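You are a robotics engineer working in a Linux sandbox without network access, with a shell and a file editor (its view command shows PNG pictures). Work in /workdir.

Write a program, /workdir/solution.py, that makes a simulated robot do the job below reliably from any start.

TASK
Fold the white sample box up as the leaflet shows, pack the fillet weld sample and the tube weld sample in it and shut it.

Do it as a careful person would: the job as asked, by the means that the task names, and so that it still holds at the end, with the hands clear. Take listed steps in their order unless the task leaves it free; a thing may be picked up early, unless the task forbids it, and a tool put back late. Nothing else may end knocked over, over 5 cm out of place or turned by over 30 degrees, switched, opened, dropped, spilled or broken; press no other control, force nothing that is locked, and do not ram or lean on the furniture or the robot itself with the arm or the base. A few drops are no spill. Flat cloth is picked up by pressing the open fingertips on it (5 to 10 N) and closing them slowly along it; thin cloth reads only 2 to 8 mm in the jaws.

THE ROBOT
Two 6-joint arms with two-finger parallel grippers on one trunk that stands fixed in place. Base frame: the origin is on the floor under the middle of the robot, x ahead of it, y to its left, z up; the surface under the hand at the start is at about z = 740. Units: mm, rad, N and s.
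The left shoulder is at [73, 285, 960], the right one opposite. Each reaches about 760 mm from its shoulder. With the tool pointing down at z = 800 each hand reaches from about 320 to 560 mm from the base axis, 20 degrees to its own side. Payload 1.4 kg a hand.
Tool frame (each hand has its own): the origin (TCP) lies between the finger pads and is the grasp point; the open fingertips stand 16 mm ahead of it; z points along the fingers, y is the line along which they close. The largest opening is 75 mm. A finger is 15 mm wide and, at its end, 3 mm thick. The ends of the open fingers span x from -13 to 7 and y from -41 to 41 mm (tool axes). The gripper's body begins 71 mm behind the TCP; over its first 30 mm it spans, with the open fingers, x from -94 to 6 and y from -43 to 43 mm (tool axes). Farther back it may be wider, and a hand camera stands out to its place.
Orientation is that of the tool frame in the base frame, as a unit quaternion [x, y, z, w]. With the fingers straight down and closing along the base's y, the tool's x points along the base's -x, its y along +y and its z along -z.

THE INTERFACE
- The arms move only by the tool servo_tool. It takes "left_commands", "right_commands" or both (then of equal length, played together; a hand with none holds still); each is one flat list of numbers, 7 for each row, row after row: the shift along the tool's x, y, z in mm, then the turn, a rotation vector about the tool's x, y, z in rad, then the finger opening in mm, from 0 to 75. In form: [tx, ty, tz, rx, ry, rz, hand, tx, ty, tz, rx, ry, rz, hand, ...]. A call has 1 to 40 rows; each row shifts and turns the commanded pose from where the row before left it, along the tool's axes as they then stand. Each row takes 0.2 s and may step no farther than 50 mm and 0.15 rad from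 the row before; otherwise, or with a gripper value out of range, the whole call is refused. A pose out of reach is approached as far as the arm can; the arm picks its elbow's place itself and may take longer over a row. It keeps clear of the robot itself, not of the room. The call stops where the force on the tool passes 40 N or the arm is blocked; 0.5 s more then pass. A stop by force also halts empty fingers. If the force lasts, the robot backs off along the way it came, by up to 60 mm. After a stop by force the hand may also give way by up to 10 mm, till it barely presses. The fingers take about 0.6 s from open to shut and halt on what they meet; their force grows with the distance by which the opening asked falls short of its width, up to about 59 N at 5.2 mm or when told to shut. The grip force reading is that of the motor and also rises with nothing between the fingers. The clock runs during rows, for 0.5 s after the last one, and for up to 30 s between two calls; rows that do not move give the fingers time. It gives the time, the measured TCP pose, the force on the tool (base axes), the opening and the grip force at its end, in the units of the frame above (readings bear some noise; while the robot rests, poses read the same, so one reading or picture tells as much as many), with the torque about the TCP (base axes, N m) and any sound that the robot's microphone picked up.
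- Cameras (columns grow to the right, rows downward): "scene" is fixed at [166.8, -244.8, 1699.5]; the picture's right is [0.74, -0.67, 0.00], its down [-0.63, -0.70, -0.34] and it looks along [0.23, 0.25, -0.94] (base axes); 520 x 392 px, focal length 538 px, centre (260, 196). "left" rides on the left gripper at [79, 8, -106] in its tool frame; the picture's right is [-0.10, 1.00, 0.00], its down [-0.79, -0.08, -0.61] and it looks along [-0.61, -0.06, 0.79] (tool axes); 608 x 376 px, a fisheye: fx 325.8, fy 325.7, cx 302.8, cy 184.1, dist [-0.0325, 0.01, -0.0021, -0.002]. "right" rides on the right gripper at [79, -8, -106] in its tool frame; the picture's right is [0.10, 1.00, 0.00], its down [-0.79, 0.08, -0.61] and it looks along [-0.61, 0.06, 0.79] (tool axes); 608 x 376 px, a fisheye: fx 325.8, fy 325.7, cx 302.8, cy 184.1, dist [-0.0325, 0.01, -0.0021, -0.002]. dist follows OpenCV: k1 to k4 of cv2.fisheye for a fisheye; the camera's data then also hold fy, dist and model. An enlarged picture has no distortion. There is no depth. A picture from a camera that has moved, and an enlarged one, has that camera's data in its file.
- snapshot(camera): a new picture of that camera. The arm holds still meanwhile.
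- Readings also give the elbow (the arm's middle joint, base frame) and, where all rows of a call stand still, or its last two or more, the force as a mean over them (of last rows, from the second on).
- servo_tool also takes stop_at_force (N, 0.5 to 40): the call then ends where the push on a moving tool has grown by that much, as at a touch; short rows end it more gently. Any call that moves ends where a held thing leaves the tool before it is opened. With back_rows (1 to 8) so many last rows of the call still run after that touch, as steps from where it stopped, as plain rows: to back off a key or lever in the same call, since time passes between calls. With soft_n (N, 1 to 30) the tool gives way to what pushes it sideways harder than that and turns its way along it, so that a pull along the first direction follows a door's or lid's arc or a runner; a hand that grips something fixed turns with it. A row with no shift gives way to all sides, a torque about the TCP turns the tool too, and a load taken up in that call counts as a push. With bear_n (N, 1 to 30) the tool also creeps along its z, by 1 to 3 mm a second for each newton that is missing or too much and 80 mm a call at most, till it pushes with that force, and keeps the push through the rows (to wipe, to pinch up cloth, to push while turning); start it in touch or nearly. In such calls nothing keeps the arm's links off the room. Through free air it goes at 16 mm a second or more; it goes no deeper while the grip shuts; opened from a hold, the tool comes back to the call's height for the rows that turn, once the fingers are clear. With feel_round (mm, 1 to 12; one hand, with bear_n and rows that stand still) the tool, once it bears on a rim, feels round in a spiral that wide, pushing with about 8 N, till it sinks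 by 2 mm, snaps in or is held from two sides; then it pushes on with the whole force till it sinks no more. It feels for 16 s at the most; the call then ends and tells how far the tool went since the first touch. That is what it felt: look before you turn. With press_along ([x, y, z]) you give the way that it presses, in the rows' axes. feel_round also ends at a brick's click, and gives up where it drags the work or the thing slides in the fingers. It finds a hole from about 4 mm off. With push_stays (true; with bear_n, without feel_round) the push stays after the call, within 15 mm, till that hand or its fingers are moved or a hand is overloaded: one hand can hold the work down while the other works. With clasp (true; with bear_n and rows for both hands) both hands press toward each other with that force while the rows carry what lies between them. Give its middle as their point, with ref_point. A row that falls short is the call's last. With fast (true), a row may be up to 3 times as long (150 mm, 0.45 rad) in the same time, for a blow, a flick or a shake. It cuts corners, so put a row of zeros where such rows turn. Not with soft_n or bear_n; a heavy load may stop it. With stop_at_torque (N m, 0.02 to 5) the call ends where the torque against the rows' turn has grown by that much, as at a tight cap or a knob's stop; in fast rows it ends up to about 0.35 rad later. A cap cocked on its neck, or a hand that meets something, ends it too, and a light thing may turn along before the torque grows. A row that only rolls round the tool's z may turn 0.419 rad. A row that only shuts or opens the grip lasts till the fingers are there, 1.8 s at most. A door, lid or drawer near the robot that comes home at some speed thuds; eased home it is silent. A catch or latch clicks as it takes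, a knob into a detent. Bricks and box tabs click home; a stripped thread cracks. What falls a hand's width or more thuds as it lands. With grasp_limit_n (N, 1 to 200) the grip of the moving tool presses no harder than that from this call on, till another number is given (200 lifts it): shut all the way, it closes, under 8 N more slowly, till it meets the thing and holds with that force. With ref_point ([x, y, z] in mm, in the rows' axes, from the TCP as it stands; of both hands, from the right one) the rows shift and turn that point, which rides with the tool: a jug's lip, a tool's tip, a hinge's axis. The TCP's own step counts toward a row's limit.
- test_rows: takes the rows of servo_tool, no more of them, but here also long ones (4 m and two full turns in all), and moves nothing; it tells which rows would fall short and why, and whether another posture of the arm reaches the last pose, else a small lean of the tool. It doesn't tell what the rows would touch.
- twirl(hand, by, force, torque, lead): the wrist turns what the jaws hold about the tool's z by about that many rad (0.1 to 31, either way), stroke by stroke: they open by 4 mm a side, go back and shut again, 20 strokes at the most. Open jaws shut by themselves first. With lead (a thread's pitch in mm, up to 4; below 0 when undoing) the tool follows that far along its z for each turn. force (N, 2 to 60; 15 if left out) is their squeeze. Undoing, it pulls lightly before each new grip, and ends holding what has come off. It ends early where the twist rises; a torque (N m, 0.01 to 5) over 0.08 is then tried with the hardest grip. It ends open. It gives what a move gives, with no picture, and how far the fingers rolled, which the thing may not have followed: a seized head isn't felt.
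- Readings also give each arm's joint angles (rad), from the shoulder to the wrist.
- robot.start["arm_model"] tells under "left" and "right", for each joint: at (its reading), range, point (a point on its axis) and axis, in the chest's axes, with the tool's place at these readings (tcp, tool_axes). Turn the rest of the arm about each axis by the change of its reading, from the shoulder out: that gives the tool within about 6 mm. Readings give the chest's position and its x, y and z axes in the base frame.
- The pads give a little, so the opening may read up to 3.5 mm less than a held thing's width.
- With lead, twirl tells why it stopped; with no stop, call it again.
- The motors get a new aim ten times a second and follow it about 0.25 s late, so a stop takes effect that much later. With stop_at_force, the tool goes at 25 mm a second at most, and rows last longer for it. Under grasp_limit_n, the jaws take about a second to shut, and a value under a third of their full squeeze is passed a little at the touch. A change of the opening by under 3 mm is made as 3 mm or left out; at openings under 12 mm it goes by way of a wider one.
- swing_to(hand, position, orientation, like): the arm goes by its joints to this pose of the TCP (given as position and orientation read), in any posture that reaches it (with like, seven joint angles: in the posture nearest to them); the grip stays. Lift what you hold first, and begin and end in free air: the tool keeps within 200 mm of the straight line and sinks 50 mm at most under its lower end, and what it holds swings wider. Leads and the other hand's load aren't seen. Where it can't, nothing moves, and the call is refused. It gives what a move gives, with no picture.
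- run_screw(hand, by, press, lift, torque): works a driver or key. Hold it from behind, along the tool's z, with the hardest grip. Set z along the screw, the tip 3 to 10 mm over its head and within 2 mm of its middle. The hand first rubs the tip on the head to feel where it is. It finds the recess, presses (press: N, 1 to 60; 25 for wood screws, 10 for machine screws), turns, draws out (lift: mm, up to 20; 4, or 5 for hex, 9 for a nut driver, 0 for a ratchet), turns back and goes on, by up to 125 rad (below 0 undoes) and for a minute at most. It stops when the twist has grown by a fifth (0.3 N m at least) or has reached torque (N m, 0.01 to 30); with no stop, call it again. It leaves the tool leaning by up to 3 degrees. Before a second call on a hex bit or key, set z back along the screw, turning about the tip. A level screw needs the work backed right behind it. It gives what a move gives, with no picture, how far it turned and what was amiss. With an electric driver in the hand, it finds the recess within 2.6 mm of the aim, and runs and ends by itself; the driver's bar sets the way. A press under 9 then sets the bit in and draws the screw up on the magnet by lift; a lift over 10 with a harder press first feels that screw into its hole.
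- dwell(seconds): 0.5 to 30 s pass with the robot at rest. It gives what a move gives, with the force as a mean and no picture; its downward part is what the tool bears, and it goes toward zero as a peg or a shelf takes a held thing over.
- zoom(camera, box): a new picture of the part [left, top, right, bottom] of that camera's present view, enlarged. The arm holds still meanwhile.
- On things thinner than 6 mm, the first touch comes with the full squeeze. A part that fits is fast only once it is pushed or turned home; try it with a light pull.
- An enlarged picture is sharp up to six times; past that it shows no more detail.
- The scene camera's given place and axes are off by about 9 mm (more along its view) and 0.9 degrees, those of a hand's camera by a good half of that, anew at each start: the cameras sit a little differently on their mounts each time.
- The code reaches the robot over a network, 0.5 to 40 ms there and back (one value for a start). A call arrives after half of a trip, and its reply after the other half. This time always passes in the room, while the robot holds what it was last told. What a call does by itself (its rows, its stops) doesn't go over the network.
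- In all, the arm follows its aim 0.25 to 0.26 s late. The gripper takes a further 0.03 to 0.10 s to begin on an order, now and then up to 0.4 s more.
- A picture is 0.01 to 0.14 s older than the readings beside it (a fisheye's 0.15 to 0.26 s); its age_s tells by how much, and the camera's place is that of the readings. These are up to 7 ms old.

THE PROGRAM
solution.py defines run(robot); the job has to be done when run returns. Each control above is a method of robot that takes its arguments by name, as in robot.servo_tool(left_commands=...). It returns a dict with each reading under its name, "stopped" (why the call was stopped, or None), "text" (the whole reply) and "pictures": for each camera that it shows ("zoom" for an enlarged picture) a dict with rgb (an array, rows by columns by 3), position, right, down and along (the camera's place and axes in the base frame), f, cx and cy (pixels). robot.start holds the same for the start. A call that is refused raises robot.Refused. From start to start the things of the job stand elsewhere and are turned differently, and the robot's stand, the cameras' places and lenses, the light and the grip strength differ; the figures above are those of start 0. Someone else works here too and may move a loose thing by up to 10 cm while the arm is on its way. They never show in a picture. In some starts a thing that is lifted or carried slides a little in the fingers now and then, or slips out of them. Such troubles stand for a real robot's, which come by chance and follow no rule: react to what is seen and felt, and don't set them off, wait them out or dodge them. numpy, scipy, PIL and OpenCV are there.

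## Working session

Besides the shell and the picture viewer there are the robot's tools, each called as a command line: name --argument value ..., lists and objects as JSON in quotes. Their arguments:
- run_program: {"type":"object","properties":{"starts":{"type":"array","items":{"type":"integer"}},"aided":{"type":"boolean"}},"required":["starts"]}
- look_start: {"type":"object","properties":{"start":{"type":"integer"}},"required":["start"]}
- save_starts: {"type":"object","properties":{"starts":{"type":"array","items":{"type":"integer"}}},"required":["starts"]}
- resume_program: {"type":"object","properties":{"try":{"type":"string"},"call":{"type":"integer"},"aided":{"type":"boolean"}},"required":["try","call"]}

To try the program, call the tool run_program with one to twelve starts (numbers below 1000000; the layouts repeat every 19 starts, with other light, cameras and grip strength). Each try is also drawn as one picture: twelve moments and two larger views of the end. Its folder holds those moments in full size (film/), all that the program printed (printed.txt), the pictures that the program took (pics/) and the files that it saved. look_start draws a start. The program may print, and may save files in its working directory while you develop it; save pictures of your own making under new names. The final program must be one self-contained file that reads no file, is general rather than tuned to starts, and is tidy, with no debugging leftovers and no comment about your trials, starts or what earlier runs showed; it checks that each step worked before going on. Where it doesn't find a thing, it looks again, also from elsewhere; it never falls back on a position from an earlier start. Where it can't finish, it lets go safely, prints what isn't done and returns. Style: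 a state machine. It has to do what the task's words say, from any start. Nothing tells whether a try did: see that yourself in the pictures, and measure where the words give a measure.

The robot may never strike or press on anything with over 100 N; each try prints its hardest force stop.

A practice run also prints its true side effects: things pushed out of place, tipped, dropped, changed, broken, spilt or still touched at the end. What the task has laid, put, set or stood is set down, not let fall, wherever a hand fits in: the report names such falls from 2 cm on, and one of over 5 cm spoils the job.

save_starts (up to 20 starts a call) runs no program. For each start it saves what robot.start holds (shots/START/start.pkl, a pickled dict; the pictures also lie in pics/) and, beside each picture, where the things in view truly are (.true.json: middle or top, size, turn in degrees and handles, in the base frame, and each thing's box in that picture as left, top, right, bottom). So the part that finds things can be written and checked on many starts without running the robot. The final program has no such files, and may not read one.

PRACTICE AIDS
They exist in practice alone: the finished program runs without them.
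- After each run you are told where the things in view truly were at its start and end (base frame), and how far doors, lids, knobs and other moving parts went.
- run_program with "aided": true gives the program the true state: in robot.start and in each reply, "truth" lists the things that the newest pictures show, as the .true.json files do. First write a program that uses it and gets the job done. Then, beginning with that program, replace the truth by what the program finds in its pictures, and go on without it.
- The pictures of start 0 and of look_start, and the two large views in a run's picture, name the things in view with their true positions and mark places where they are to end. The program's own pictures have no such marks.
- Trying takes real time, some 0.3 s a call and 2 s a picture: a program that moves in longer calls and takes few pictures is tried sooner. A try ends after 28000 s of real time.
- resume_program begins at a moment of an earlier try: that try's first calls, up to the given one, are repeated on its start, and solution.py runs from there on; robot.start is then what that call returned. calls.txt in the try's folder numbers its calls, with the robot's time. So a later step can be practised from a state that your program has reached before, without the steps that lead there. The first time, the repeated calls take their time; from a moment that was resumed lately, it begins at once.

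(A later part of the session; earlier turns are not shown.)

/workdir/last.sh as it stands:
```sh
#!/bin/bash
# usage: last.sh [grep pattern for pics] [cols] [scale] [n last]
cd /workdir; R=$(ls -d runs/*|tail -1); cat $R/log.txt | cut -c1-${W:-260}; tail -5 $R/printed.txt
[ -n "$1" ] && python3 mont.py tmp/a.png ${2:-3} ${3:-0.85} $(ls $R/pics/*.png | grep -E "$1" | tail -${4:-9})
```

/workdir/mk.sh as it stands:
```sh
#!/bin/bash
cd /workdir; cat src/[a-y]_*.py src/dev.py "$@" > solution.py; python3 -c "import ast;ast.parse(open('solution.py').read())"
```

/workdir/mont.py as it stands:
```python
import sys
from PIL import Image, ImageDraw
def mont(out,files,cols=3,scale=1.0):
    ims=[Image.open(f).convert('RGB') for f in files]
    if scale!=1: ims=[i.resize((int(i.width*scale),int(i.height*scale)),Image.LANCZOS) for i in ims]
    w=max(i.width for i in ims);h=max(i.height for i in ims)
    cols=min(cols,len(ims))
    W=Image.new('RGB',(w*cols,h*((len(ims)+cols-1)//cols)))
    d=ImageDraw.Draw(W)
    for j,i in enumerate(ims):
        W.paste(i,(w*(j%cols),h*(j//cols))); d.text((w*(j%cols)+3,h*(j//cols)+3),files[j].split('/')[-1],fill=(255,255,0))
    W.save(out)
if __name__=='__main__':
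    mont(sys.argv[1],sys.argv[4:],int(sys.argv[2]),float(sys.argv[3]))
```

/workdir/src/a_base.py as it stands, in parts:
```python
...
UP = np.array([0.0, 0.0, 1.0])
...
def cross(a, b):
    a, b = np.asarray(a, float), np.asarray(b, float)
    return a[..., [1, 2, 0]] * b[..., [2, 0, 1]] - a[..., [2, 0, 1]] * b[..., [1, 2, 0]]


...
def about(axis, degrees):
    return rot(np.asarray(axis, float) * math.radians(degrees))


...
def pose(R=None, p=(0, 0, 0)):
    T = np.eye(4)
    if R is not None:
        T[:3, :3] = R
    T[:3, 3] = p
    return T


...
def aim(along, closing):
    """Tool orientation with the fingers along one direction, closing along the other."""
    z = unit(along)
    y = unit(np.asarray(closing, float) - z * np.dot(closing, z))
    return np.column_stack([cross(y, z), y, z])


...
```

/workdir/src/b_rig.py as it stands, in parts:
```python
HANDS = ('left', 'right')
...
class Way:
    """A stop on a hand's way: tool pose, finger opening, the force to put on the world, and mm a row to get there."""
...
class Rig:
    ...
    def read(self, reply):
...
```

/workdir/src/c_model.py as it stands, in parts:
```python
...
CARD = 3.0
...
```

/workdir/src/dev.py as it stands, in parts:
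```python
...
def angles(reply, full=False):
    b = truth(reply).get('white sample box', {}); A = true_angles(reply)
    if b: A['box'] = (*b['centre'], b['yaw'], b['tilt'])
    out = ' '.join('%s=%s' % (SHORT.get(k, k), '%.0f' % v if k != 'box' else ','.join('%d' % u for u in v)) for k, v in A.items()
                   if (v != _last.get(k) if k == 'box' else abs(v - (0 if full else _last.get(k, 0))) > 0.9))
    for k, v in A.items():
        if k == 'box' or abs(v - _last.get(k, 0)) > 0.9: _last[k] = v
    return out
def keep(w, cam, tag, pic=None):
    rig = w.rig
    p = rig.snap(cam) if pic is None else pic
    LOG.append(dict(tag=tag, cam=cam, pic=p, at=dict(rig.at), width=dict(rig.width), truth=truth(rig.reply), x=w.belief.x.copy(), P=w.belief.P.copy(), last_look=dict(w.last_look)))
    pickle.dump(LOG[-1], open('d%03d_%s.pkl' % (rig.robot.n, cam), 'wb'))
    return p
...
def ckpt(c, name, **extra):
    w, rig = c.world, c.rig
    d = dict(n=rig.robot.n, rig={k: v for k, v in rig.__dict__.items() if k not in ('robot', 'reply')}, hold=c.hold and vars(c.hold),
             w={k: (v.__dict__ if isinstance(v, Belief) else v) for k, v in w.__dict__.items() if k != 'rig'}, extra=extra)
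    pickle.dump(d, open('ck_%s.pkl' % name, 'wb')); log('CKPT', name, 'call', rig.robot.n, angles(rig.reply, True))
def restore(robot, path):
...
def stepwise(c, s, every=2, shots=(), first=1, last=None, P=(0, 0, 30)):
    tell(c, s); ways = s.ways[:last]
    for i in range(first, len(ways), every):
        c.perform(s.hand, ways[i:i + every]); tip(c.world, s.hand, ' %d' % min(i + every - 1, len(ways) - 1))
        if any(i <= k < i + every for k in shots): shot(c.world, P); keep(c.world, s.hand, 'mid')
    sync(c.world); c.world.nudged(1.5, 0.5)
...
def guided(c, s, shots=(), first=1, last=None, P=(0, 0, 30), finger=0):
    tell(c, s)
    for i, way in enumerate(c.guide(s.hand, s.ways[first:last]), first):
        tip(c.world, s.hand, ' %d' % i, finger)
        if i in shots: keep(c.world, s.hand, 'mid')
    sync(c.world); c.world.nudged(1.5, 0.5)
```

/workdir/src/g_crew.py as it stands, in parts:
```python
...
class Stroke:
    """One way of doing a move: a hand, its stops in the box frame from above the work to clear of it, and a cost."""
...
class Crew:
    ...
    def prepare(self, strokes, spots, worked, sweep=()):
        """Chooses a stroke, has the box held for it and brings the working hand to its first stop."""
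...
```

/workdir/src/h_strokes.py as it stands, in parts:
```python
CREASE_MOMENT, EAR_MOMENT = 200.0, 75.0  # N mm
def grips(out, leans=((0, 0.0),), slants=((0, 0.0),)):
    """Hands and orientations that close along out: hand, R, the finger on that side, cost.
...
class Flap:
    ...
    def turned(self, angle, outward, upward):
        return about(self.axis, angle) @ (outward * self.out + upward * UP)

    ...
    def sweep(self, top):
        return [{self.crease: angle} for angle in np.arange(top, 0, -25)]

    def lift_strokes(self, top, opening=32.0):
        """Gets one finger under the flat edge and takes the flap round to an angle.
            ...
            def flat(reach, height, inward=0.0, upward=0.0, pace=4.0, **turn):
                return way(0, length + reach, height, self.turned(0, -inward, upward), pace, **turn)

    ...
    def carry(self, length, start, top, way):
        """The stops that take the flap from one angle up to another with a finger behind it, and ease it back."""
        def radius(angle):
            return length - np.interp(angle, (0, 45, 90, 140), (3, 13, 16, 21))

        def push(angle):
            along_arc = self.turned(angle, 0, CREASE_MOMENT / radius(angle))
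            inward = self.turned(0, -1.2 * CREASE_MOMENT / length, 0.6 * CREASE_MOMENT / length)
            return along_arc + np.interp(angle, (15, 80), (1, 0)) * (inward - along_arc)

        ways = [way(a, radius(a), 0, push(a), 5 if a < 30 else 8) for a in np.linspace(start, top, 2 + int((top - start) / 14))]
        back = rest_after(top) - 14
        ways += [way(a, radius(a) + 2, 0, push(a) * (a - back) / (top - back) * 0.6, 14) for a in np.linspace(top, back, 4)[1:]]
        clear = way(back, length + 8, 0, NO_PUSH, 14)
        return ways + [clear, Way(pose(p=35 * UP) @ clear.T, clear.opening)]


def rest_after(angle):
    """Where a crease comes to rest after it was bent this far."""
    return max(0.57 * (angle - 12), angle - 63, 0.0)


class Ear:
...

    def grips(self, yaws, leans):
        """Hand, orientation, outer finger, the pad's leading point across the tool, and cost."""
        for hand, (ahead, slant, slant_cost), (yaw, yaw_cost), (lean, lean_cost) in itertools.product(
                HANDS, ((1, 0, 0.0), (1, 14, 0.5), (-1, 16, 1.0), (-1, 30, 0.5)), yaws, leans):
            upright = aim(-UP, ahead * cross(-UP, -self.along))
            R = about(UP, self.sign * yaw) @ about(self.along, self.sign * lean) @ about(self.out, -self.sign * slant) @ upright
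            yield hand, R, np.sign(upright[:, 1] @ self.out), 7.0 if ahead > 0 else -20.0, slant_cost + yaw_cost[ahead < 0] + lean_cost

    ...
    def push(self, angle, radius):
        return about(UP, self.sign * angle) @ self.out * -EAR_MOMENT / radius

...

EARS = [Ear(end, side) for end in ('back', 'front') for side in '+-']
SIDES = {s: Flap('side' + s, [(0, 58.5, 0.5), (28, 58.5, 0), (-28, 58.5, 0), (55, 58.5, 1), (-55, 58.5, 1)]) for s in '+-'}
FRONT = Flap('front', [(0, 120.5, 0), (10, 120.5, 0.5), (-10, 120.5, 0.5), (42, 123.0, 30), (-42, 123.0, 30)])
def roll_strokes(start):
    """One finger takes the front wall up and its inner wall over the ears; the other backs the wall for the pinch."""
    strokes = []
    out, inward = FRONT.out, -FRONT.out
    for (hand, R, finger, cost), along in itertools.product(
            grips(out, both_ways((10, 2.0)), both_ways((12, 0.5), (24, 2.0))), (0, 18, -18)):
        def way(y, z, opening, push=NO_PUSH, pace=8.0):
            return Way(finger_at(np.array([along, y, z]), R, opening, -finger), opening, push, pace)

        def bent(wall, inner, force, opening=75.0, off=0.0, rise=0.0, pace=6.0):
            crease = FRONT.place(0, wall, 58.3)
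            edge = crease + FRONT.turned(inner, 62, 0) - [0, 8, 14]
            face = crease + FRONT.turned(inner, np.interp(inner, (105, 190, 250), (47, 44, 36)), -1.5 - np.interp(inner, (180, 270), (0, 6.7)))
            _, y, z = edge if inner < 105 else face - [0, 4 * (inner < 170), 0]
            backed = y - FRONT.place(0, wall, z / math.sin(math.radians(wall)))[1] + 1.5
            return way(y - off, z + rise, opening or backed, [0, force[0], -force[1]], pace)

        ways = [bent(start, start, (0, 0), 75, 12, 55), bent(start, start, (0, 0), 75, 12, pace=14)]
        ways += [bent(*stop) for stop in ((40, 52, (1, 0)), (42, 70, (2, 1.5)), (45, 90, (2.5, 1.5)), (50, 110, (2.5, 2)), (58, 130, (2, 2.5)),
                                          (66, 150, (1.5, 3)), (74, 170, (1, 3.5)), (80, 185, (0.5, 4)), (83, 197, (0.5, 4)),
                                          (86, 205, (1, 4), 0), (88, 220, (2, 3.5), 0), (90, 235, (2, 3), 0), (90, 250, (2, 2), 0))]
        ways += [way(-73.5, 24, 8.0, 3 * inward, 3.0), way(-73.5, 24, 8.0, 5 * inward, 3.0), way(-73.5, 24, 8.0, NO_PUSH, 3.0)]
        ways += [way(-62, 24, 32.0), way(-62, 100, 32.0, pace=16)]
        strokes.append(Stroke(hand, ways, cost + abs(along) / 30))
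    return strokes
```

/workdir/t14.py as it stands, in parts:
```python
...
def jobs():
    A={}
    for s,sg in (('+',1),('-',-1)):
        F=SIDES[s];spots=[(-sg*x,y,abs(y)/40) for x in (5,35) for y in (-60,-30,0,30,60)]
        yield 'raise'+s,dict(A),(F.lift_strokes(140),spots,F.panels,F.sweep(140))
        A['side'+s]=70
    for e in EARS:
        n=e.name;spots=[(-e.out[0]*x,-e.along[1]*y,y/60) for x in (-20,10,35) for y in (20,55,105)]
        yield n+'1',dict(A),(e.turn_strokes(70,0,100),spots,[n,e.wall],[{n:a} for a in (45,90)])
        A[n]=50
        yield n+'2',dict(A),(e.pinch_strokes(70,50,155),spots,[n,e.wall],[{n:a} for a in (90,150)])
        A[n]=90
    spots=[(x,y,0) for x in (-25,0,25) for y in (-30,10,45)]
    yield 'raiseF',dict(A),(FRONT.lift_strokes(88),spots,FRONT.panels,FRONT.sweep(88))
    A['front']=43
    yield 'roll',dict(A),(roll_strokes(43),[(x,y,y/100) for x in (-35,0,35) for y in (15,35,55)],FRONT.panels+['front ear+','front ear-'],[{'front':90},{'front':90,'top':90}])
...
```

resume_program --try "031_start1" --call 140 --aided true

```text
start 1: the program ran to its end; ended at 341 s after 29 calls; force stops 0; side effects: sample box is still touched; sample box inner is still touched; picture: runs/032_start1/film.png
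truly, at the start (base frame, mm): white sample box middle [375.0, 14.0, 741.0], turned 35.0 degrees; fillet weld sample middle [452.0, -250.0, 749.0], turned 143.0 degrees; white sample box inside top [374.0, 16.0, 743.0], turned 35.0 degrees; tube weld sample middle [317.0, -239.0, 751.0], turned -115.0 degrees; white sample box left back ear middle [227.0, 41.0, 741.0], turned to 0.0 degrees (shut 90.0, open 0.0); white sample box back wall middle [311.0, 105.0, 741.0], turned to -0.0 degrees (shut 90.0, open 0.0); white sample box left side middle [289.0, -47.0, 741.0], turned to -0.0 degrees (shut 90.0, open 0.0); white sample box left lid wing middle [171.0, 139.0, 741.0], turned to 0.0 degrees (shut 90.0, open 0.0); white sample box lid middle [249.0, 191.0, 741.0], turned to 0.0 degrees (shut 90.0, open 0.0); white sample box right back ear middle [398.0, 163.0, 741.0], turned to 0.0 degrees (shut 90.0, open 0.0); white sample box left front ear middle [351.0, -134.0, 741.0], turned to -0.0 degrees (shut 90.0, open 0.0); white sample box right side middle [461.0, 76.0, 741.0], turned to -0.0 degrees (shut 90.0, open 0.0); white sample box front wall middle [439.0, -76.0, 741.0], turned to -0.0 degrees (shut 90.0, open 0.0); white sample box right lid wing middle [324.0, 248.0, 741.0], turned to 0.0 degrees (shut 90.0, open 0.0); white sample box wall top middle [458.0, -102.0, 741.0], turned to -0.0 degrees (shut 90.0, open 0.0); white sample box inner wall middle [476.0, -128.0, 741.0], turned to -0.0 degrees (shut 90.0, open 0.0)
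truly, at the end (base frame, mm): white sample box middle [367.0, 22.0, 741.0], turned 41.0 degrees; fillet weld sample middle [452.0, -250.0, 749.0], turned 143.0 degrees; white sample box inside top [366.0, 23.0, 743.0], turned 41.0 degrees; white sample box inner wall middle [411.0, -28.0, 834.0], turned to 2.1 degrees (shut 90.0, open 0.0); white sample box wall top middle [415.0, -33.0, 802.0], turned to 2.3 degrees (shut 90.0, open 0.0); white sample box left back ear middle [248.0, 45.0, 779.0], turned to 55.3 degrees (shut 90.0, open 0.0); white sample box back wall middle [295.0, 106.0, 741.0], turned to 0.0 degrees (shut 90.0, open 0.0); white sample box left side middle [296.0, -40.0, 764.0], turned to 51.6 degrees (shut 90.0, open 0.0); white sample box front wall middle [418.0, -37.0, 770.0], turned to 97.8 degrees (shut 90.0, open 0.0); white sample box left front ear middle [360.0, -79.0, 782.0], turned to 102.2 degrees (shut 90.0, open 0.0); white sample box right front ear middle [469.0, 15.0, 782.0], turned to 102.0 degrees (shut 90.0, open 0.0); white sample box right back ear middle [369.0, 130.0, 783.0], turned to 85.5 degrees (shut 90.0, open 0.0); white sample box right side middle [439.0, 84.0, 764.0], turned to 50.6 degrees (shut 90.0, open 0.0); white sample box lid middle [226.0, 186.0, 742.0], turned to -0.0 degrees (shut 90.0, open 0.0); white sample box left lid wing middle [152.0, 127.0, 742.0], turned to 0.2 degrees (shut 90.0, open 0.0); white sample box right lid wing middle [295.0, 250.0, 742.0], turned to 0.0 degrees (shut 90.0, open 0.0)
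truly, parts that move: white sample box left back ear turns from 90 (shut) to 0 (open) degrees: 0 at the start, 0 to 55.5 on the way, 55.3 at the end; white sample box back wall turns from 90 (shut) to 0 (open) degrees: -0 at the start, -0 to -0 on the way, 0 at the end; white sample box left side turns from 90 (shut) to 0 (open) degrees: -0 at the start, -0 to 68.1 on the way, 51.6 at the end; white sample box left lid wing turns from 90 (shut) to 0 (open) degrees: 0 at the start, 0 to 0.2 on the way, 0.2 at the end; white sample box lid turns from 90 (shut) to 0 (open) degrees: 0 at the start, 0 to 0 on the way, -0 at the end; white sample box right back ear turns from 90 (shut) to 0 (open) degrees: 0 at the start, 0 to 85.6 on the way, 85.5 at the end; white sample box left front ear turns from 90 (shut) to 0 (open) degrees: -0 at the start, -0 to 160.1 on the way, 102.2 at the end; white sample box right side turns from 90 (shut) to 0 (open) degrees: -0 at the start, -0 to 68.3 on the way, 50.6 at the end
```

```bash
cd /workdir && W=170 ./last.sh "right" 4 0.6 8 | head -60
```

```text
  look 142 right  share 0.50 seen 264 moved [-0.4  0.9  0.3] boxerr [-0.6 -0.3  0.1]
stroke right z[  2   0 -10] x[-10   0  -2] hold [-35.  35.] z[  0  -3 -10] felt [ -1.   0. -15.]
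 1 r tip [  -1.1 -197.2   58.7] w 75 miss [ 1 -2  0] felt [0 0 0] | S+=61 S-=68 be+=86 be-=56 fe+=61 fe-=83 F=36 T=1 I=1 box=369,21,741,41,0
 2 r tip [   0.2 -171.9   75. ] w 75 miss [ 0 -1 -1] felt [0 1 1] | F=42
 3 r tip [   0.1 -157.2   88. ] w 75 miss [ 0  3 -3] felt [ 0  3 -1] | fe+=66 F=50 T=2
 4 r tip [  -1.2 -120.4   96.1] w 75 miss [  1 -10  -4] felt [ 0  2 -2] | fe+=77 F=67 T=6 I=6
 5 r tip [ -5.9 -98.3  86.3] w 75 miss [  5 -10   6] felt [0 1 0] | fe+=84 fe-=86 F=80
 6 r tip [ -5.2 -86.7  83.5] w 75 miss [ 5 -1  4] felt [0 0 0] | fe+=88 fe-=89 F=88
 7 r tip [ -3.2 -75.9  78.8] w 75 miss [ 3  5 -1] felt [ 0  1 -1] | fe+=97 fe-=97 F=93 box=368,21,741,41,0
 8 r tip [ -0.7 -68.7  68.9] w 75 miss [ 1 14 -4] felt [ 0  2 -1] | S-=66 fe+=111 fe-=123 F=100 I=3
 9 r tip [ -0.6 -60.7  66.7] w 75 miss [  1  12 -12] felt [ 2  3 -6] | S+=59 S-=65 fe+=131 fe-=145 F=107 I=2
 10 r tip [ -0.4 -55.7  64.3] w 74 miss [  1   9 -16] felt [  3   3 -10] | S+=57 S-=61 fe+=144 fe-=153 F=111
 11 r tip [ -0.3 -44.8  58.5] w 39 miss [  0  -1 -13] felt [  4   3 -13] | S+=48 S-=48 fe+=160 fe-=160 F=122
 12 r tip [ -0.1 -41.9  56. ] w 36 miss [  0  -6 -18] felt [  5   2 -14] | S+=42 S-=42 fe+=158 fe-=158 F=126 T=8
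 13 r tip [  0.  -40.4  53.8] w 28 miss [  0 -14 -21] felt [  6   0 -15] | S+=36 S-=36 fe+=153 fe-=153 F=129
 14 r tip [  0.4 -42.8  52.4] w 21 miss [  0 -19 -23] felt [  6  -2 -15] | S+=33 S-=33 fe+=149 fe-=150 F=130
 15 r tip [ 23.8 -75.4  29.1] w 8 miss [-23   2  -4] felt [ 1  0 -2] | S+=43 S-=44 fe+=116 fe-=117 F=107 T=2
 16 r tip [ 24.4 -74.8  27.2] w 8 miss [-23   1  -2] felt [-2  2  0] | 
 17 r tip [ 10.  -76.4  24.4] w 8 miss [-9  3  0] felt [-2  1  2] | S+=45 S-=46 T=4 I=3
 18 r tip [  8.6 -73.6  24. ] w 32 miss [-8 11 -1] felt [-1  2  1] | fe+=122 fe-=123 F=109 box=367,22,741,41,0
 19 r tip [ -0.4 -66.5  97.3] w 32 miss [0 4 2] felt [-1  1  2] | S+=51 S-=52 fe+=102 fe-=102 F=98 T=2
CKPT roll call 168 S+=51 S-=52 be+=86 be-=55 fe+=102 fe-=102 F=98 T=2 I=2
```

View /workdir/tmp/a.png

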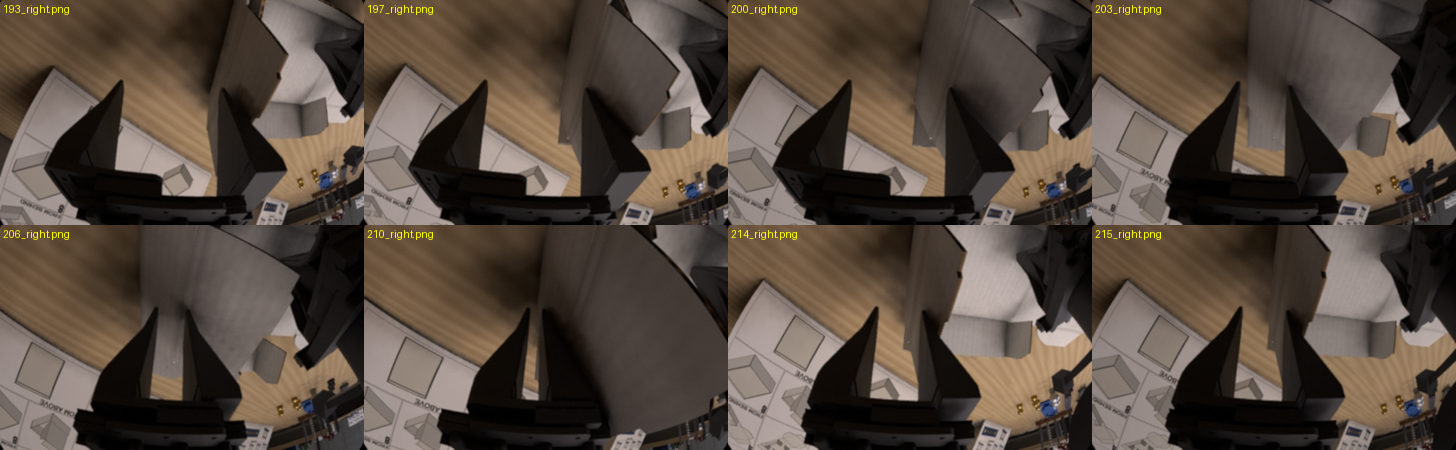

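```bash
cd /workdir
python3 - <<'EOF'
s=open('src/h_strokes.py').read()
# wedge force for the sides
s=s.replace("along_arc = self.turned(angle, 0, CREASE_MOMENT / radius(angle))","along_arc = self.turned(angle, 0, CREASE_MOMENT / radius(angle) + 0.6 * max(0, angle - 133))")
s=s.replace("""        ways = [way(a, radius(a), 0, push(a), 5 if a < 30 else 8) for a in np.linspace(start, top, 2 + int((top - start) / 14))]
        back = rest_after(top) - 14
        ways += [way(a, radius(a) + 2, 0, push(a) * (a - back) / (top - back) * 0.6, 14) for a in np.linspace(top, back, 4)[1:]]""",
"""        ways = [way(a, radius(a), 0, push(a), 5 if a < 30 else 8) for a in np.linspace(start, top, 2 + int((top - start) / 14))]
        back = rest_after(top) - 16
        ways += [way(a, radius(a) + 2, 0, push(a) * (a - back) / (top - back) * 0.6, 14) for a in np.linspace(top, back, 5)[1:]]""")
a=s.index("    def grips(self, yaws, leans):");b=s.index("EARS = [")
s=s[:a]+'''    def grips(self):
        """Hand, orientation, outer finger, the pad's leading point across the tool, and cost.

        The pad and the straight edge of the finger make an upright corner, which has to meet the ear while it is nearly flat."""
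        for hand, (ahead, yaw, yaw_cost), (slant, slant_cost) in itertools.product(
                HANDS, ((1, 0, 0), (1, -20, 1), (1, 22, 0), (-1, 45, 1), (-1, 55, 2)), ((0, 0.5), (14, 0), (28, 1))):
            upright = aim(-UP, ahead * cross(-UP, -self.along))
            R = about(UP, self.sign * yaw) @ about(self.out, -self.sign * slant) @ upright
            R = about(about(UP, self.sign * 20) @ self.along, self.sign * 6) @ R
            yield hand, R, np.sign(upright[:, 1] @ self.out), 7.0 if ahead > 0 else -14.0, slant_cost + yaw_cost

    def place(self, wall, angle, radius, height):
        foot = (76.5 + height / math.tan(math.radians(wall))) * self.out + 78.2 * self.along + height * UP
        return foot + about(UP, self.sign * angle) @ (radius * self.along + CARD / 2 * self.out)

    def turn_strokes(self, wall, start, top, opening=74.0):
        """The outer finger pushes the ear round, low down so that the wall does not give way instead."""
        strokes = []
        for hand, R, finger, edge, cost in self.grips():
            def way(wall, angle, strength=0.0, off=0.0, rise=0.0, pace=8.0):
                normal = about(UP, self.sign * angle) @ self.out
                place = self.place(wall, angle, 36, 24) + off * normal + rise * UP
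                return Way(pose(R, place - R @ [edge, finger * opening / 2, 6]), opening, -strength * EAR_MOMENT / 36 * normal, pace)

            back, clear = rest_after(top) - 8, 9 + 32 / math.tan(math.radians(wall))
            ways = [way(wall, start, 0, clear, 66), way(wall, start, 0, clear, pace=14), way(88, start + 5, 0.7, pace=5)]
            ways += [way(88, a, 1.0) for a in np.linspace(start + 20, top, 5)]
            ways += [way(84, (top + back) / 2, 0.5, pace=12), way(wall, back, 0, clear, pace=12), way(wall, back, 0, clear, 66, 16)]
            strokes.append(Stroke(hand, ways, cost))
        return strokes


'''+s[b:]
a=s.index("        def bent(wall, inner");b=s.index("        ways += [way(-73.5, 24, 8.0, 3")
s=s[:a]+'''        def bent(wall, inner, force, opening=66.0, off=0.0, rise=0.0, pace=6.0):
            crease = FRONT.place(0, wall, 58.3)
            edge = crease + FRONT.turned(inner, 62, 0) - [0, 7, 11]
            face = crease + FRONT.turned(inner, np.interp(inner, (105, 190, 250), (51, 48, 38)), -1.5 - np.interp(inner, (180, 270), (0, 6.7)))
            _, y, z = edge if inner < 105 else face - [0, 3 * (inner < 170), 0]
            return way(y - off, z + rise, opening or y + 84, [0, force[0], -force[1]], pace)

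        ways = [bent(start, start, (0, 0), 66, 12, 50), bent(start, start, (0, 0), 66, 12, pace=14)]
        ways += [bent(*stop) for stop in ((55, 60, (0.8, 0)), (70, 80, (1.3, 0)), (85, 98, (1.6, 0)), (92, 115, (3, 1)), (92, 135, (2.5, 2.5)),
                                          (92, 155, (1.5, 3.3)), (92, 175, (0.3, 3.8)), (90, 192, (0, 4)),
                                          (90, 205, (1, 4), 0), (90, 220, (2, 3.5), 0), (90, 235, (2.5, 3), 0), (90, 250, (2.5, 2), 0))]
'''+s[b:]
open('src/h_strokes.py','w').write(s)
EOF
cat > exp7.py <<'EOF'


def run(robot):
    c, w, rig = restore(robot, '017/cal')
    for s, sg in (('+', 1), ('-', -1)):
        F = SIDES[s]; spots = [(-sg * x, y, abs(y) / 40) for x in (5, 35) for y in (-60, -30, 0, 30, 60)]
        st = c.prepare(F.lift_strokes(152), spots, F.panels, F.sweep(152)); n = len(st.ways) - 6
        stepwise(c, st, 6, last=n - 2); stepwise(c, st, 1, first=n - 2, last=n); stepwise(c, st, 6, first=n)
        ckpt(c, 'side' + s)
    for e in EARS:
        n = e.name; spots = [(-e.out[0] * x, -e.along[1] * y, y / 60) for x in (-20, 10, 35) for y in (20, 55, 105)]
        stepwise(c, c.prepare(e.turn_strokes(w.angles[e.wall], w.angles[n], 102), spots, [n, e.wall], [{n: a} for a in (45, 90)]), 3, last=8 + 99)
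        ckpt(c, n.replace(' ', ''))
    spots = [(x, y, 0) for x in (-25, 0, 25) for y in (-30, 10, 45)]
    stepwise(c, c.prepare(FRONT.lift_strokes(80), spots, FRONT.panels, FRONT.sweep(80)), 5)
    ckpt(c, 'front')
    s = c.prepare(roll_strokes(w.angles['front']), [(x, y, y / 100) for x in (-35, 0, 35) for y in (15, 35, 55)], FRONT.panels + ['front ear+', 'front ear-'], [{'front': 90}, {'front': 90, 'top': 90}])
    ckpt(c, 'preroll')
    guided(c, s, shots=(5, 8, 10, 12, 14, 16, 19), finger=np.sign(s.ways[0].T[1, 1]))
    ckpt(c, 'roll'); keep(w, s.hand, '')
EOF
./mk.sh exp7.py; sed -i "/yield n+'2'/d; s/A\[n\]=90/A[n]=52/; s/turn_strokes(70,0,100)/turn_strokes(80,0,102)/; s/A\['side'+s\]=70/A['side'+s]=80/; s/lift_strokes(140)/lift_strokes(152)/" t14.py; python3 t14.py 372 14 37
```

```text
raise+ 7 l z[ -2   0 -10] x[ 2 10  0] hold [-35. -30.] z[  3   0 -10] 1.2s
raise- 7 r z[  2   0 -10] x[ 2 10  0] hold [35. 30.] z[ -2  -3 -10] 2.2s
back ear+1 9 l z[  1  -2 -10] x[-7  7 -2] hold [ -10. -105.] z[  0   0 -10] 1.0s
back ear-1 14 l z[-2 -4 -9] x[ 7  6 -4] hold [ 10. -55.] z[  2   3 -10] 0.7s
front ear+1 10 r z[  0   3 -10] x[4 9 2] hold [-10.  20.] z[  0  -3 -10] 0.6s
front ear-1 12 r z[  1   0 -10] x[-4  9  0] hold [35. 55.] z[  0  -3 -10] 0.6s
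raiseF 7 r z[  0   2 -10] x[-10  -2   0] hold [ 0. 45.] z[  0   0 -10] 0.9s
roll 13 r z[  2   2 -10] x[-10   0  -2] hold [35. 55.] z[  0  -3 -10] 1.8s
```

resume_program --try "017_start1" --call 16 --aided true

```text
start 1: the program crashed; ended at 175 s after 62 calls; force stops 0; side effects: sample box left back ear is still touched; picture: runs/033_start1/film.png
truly, at the start (base frame, mm): white sample box middle [375.0, 14.0, 741.0], turned 35.0 degrees; fillet weld sample middle [452.0, -250.0, 749.0], turned 143.0 degrees; white sample box inside top [374.0, 16.0, 743.0], turned 35.0 degrees; tube weld sample middle [317.0, -239.0, 751.0], turned -115.0 degrees; white sample box left back ear middle [227.0, 41.0, 741.0], turned to 0.0 degrees (shut 90.0, open 0.0); white sample box back wall middle [311.0, 105.0, 741.0], turned to -0.0 degrees (shut 90.0, open 0.0); white sample box left side middle [289.0, -47.0, 741.0], turned to -0.0 degrees (shut 90.0, open 0.0); white sample box left lid wing middle [171.0, 139.0, 741.0], turned to 0.0 degrees (shut 90.0, open 0.0); white sample box lid middle [249.0, 191.0, 741.0], turned to 0.0 degrees (shut 90.0, open 0.0); white sample box right back ear middle [398.0, 163.0, 741.0], turned to 0.0 degrees (shut 90.0, open 0.0); white sample box left front ear middle [351.0, -134.0, 741.0], turned to -0.0 degrees (shut 90.0, open 0.0); white sample box right side middle [461.0, 76.0, 741.0], turned to -0.0 degrees (shut 90.0, open 0.0); white sample box front wall middle [439.0, -76.0, 741.0], turned to -0.0 degrees (shut 90.0, open 0.0); white sample box right lid wing middle [324.0, 248.0, 741.0], turned to 0.0 degrees (shut 90.0, open 0.0); white sample box wall top middle [458.0, -102.0, 741.0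], turned to -0.0 degrees (shut 90.0, open 0.0); white sample box inner wall middle [476.0, -128.0, 741.0], turned to -0.0 degrees (shut 90.0, open 0.0)
truly, at the end (base frame, mm): white sample box middle [388.0, 27.0, 743.0], turned 24.0 degrees; fillet weld sample middle [452.0, -250.0, 749.0], turned 143.0 degrees; white sample box inside top [387.0, 29.0, 744.0], turned 24.0 degrees; tube weld sample middle [317.0, -239.0, 751.0], turned -115.0 degrees; white sample box left back ear middle [247.0, 82.0, 741.0], turned to -0.0 degrees (shut 90.0, open 0.0); white sample box right front ear middle [500.0, -39.0, 775.0], turned to 17.2 degrees (shut 90.0, open 0.0); white sample box back wall middle [342.0, 128.0, 743.0], turned to 0.2 degrees (shut 90.0, open 0.0); white sample box left side middle [291.0, -16.0, 742.0], turned to 1.1 degrees (shut 90.0, open 0.0); white sample box right side middle [464.0, 62.0, 773.0], turned to 74.2 degrees (shut 90.0, open 0.0); white sample box front wall middle [433.0, -74.0, 743.0], turned to -0.0 degrees (shut 90.0, open 0.0); white sample box left lid wing middle [211.0, 189.0, 742.0], turned to 0.6 degrees (shut 90.0, open 0.0); white sample box wall top middle [447.0, -103.0, 743.0], turned to -0.0 degrees (shut 90.0, open 0.0); white sample box inner wall middle [460.0, -132.0, 743.0], turned to -0.0 degrees (shut 90.0, open 0.0); white sample box lid middle [299.0, 224.0, 743.0], turned to 0.0 degrees (shut 90.0, open 0.0); white sample box right back ear middle [423.0, 161.0, 772.0], turned to -5.7 degrees (shut 90.0, open 0.0); white sample box left front ear middle [336.0, -114.0, 742.0], turned to -0.0 degrees (shut 90.0, open 0.0)
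truly, parts that move: white sample box left back ear turns from 90 (shut) to 0 (open) degrees: 0 at the start, -17 to 0.4 on the way, -0 at the end; white sample box back wall turns from 90 (shut) to 0 (open) degrees: -0 at the start, -0 to 1.7 on the way, 0.2 at the end; white sample box left side turns from 90 (shut) to 0 (open) degrees: -0 at the start, -0 to 143 on the way, 1.1 at the end; white sample box left lid wing turns from 90 (shut) to 0 (open) degrees: 0 at the start, 0 to 0.6 on the way, 0.6 at the end; white sample box lid turns from 90 (shut) to 0 (open) degrees: 0 at the start, 0 to 0 on the way, 0 at the end; white sample box right back ear turns from 90 (shut) to 0 (open) degrees: 0 at the start, -21.3 to 0 on the way, -5.7 at the end; white sample box left front ear turns from 90 (shut) to 0 (open) degrees: -0 at the start, -17 to -0 on the way, -0 at the end; white sample box right side turns from 90 (shut) to 0 (open) degrees: -0 at the start, -0 to 144.9 on the way, 74.2 at the end
Traceback (most recent call last):
  File "solution.py", line 1419, in run
    stepwise(c, c.prepare(e.turn_strokes(w.angles[e.wall], w.angles[n], 102), spots, [n, e.wall], [{n: a} for a in (45, 90)]), 3, last=8 + 99)
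                ~~~~~~~~~^^^^^^^^^^^^^^^^^^^^^^^^^^^^^^^^^^^^^^^^^^^^^^^^^^^^^^^^^^^^^^^^^^^^^^^^^^^^^^^^^^^^^^^^^^^^^^^^^^^^
  File "solution.py", line 1102, in prepare
    raise Trouble(f'no room to work on the {worked[0]}')
<run_path>.Trouble: no room to work on the front ear-
```

```bash
cd /workdir && W=150 ./last.sh "right" 4 0.6 8 | grep -v 'look.*share 0.[56789]' | grep -v '^stroke.*felt$'
```

```text
stroke left z[ -2   0 -10] x[ 2 10  0] hold [-35. -30.] z[  3   2 -10] felt [ -0.  -0. -17.]
 6 l tip [117.7  33.3   5. ] w 32 miss [ 0  1 -2] felt [-4  0 -2] | box=375,14,741,35,0
 12 l tip [105.   37.   31.3] w 32 miss [-8 -6  1] felt [-5 -2  0] | S+=28 box=369,14,742,39,0
 18 l tip [38.7 30.8 38.7] w 32 miss [ 1  0 -2] felt [-4  0 -3] | S+=118 box=369,14,741,39,0
stroke left z[ -2   0 -10] x[ 2 10  0] hold [-35. -30.] z[  3   2 -10] felt [  1.   0. -16.]
 19 l tip [28.6 31.  31.4] w 32 miss [ 5  0 -2] felt [-5  0 -7] | S+=136 be+=-3 fe+=-3
 20 l tip [22.5 35.  24.5] w 32 miss [ 5 -4 -2] felt [ -7  -1 -16] | S+=145 be+=-21 fe+=-21
stroke left z[ -2   0 -10] x[ 2 10  0] hold [-35. -30.] z[  3   2 -10] felt [  2.   1. -16.]
 26 l tip [ 82.5  31.  102.2] w 32 miss [-1  0 -1] felt [ 0 -1 -1] | S+=78 be+=-9 fe+=-9
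CKPT side+ call 28 S+=78 be+=-9 fe+=-9
stroke right z[  2   0 -10] x[ 2 10  0] hold [35. 30.] z[ -2  -3 -10] felt [ -0.   0. -17.]
 6 r tip [-118.6  -36.1    5.1] w 32 miss [ 0  1 -2] felt [ 6  1 -9] | 
 12 r tip [-107.9  -34.4   26.5] w 32 miss [11  3  5] felt [5 2 1] | S-=23 box=372,17,741,40,0
 18 r tip [-42.4 -32.8  37.2] w 32 miss [ 3  2 -1] felt [ 5  1 -3] | S-=104 box=376,21,741,42,0
stroke right z[  2   0 -10] x[ 2 10  0] hold [35. 30.] z[ -2  -3 -10] felt [ -2.  -2. -18.]
 19 r tip [-27.7 -32.6  28.9] w 32 miss [-5  1  1] felt [ 5  0 -5] | S-=136 be-=-2 fe-=-2
 20 r tip [-25.1 -33.2  24.2] w 32 miss [-3  2 -2] felt [  8   0 -15] | S-=143 be-=-17 fe-=-17
stroke right z[  2   0 -10] x[ 2 10  0] hold [35. 30.] z[ -2  -3 -10] felt [ -3.  -2. -18.]
 26 r tip [-80.5 -32.6 102. ] w 32 miss [-1  1 -1] felt [0 0 0] | S-=77 be-=-5 fe-=-5
CKPT side- call 42 S+=78 S-=77 be+=-9 be-=-5 fe+=-9 fe-=-5
  look 46 right  share 0.23 seen 257 moved [0. 0. 0.] boxerr [-7.4 -6.1 -3.1]
stroke left z[  1  -2 -10] x[-7  7 -2] hold [-10. -55.] z[  2   3 -10] felt [  0.   0. -17.]
 3 l tip [27.9 94.4 14.9] w 74 miss [9 0 0] felt [0 0 3] | S+=57 be+=-6 fe+=-6
 6 l tip [ 8.3 46.8 21.8] w 74 miss [ 0 19 -7] felt [ 0  0 -1] | 
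 9 l tip [35.5 98.6 13.7] w 74 miss [ 0 -2  2] felt [0 1 2] | 
 10 l tip [36.9 95.9 82.5] w 74 miss [-1  1 -1] felt [ 0  0 -1] | 
CKPT backear+ call 54 S+=57 S-=77 be+=-6 be-=-5 fe+=-6 fe-=-5
stroke left z[-2 -4 -9] x[ 7  6 -4] hold [ 10. -55.] z[ -2   3 -10] felt [ -0.  -0. -17.]
 3 l tip [-51.8 110.    8.9] w 74 miss [ 13 -18   5] felt [ 5 -3 -3] | S-=8 be-=-0 fe-=-0 box=396,29,741,30,0
 6 l tip [-43.  109.4   9.8] w 74 miss [ 31 -44   5] felt [ 5 -8 -4] | S-=15 box=399,30,741,28,0
 9 l tip [-47.8 110.4   8.3] w 74 miss [  9 -15   5] felt [ 2 -3 -3] | S-=7
 10 l tip [-40.6  93.9  80.2] w 74 miss [ 2  1 -1] felt [ 1  0 -1] | S-=36 be-=-3 fe-=-3
CKPT backear- call 66 S+=57 S-=36 be+=-6 be-=-3 fe+=-6 fe-=-3
  look 70 left  share 0.14 seen 340 moved [0. 0. 0.] boxerr [-24.5  -9.7  14.4]
  look 74 right  share 0.05 seen 230 moved [0. 0. 0.] boxerr [-24.5  -9.7  14.4]
stroke right z[ 3  3 -9] x[-8 -5 -4] hold [-35. 105.] z[  0   0 -10] felt [ -0.   0. -16.]
 3 r tip [ 39.1 -89.7  11.3] w 74 miss [3 3 2] felt [-2  1  0] | S+=92 S-=0 be-=-0 fe+=18 fe-=-0 box=394,22,742,24,0
 6 r tip [ 30.6 -81.4  19. ] w 74 miss [-15  22  -6] felt [-1  5 -2] | S+=87 S-=3 fe+=38 fe-=-2 B=2 box=391,20,746,23,3
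 9 r tip [ 62.6 -99.   14.5] w 74 miss [ 0  0 -2] felt [0 0 0] | S+=74 S-=1 fe+=17 fe-=-0 B=0 box=388,27,743,24,1
 10 r tip [ 62.8 -99.7  77.6] w 74 miss [-1  1  1] felt [0 0 0] | 
CKPT frontear+ call 78 S+=74 S-=1 be+=-6 fe+=17
    stepwise(c, c.prepare(e.turn_strokes(w.angles[e.wall], w.angles[n], 102), spots, [n, e.wall], [{n: a} for a in (45, 90)]), 3, last=8 + 99)
                ~~~~~~~~~^^^^^^^^^^^^^^^^^^^^^^^^^^^^^^^^^^^^^^^^^^^^^^^^^^^^^^^^^^^^^^^^^^^^^^^^^^^^^^^^^^^^^^^^^^^^^^^^^^^^
  File "solution.py", line 1102, in prepare
    raise Trouble(f'no room to work on the {worked[0]}')
<run_path>.Trouble: no room to work on the front ear-
```

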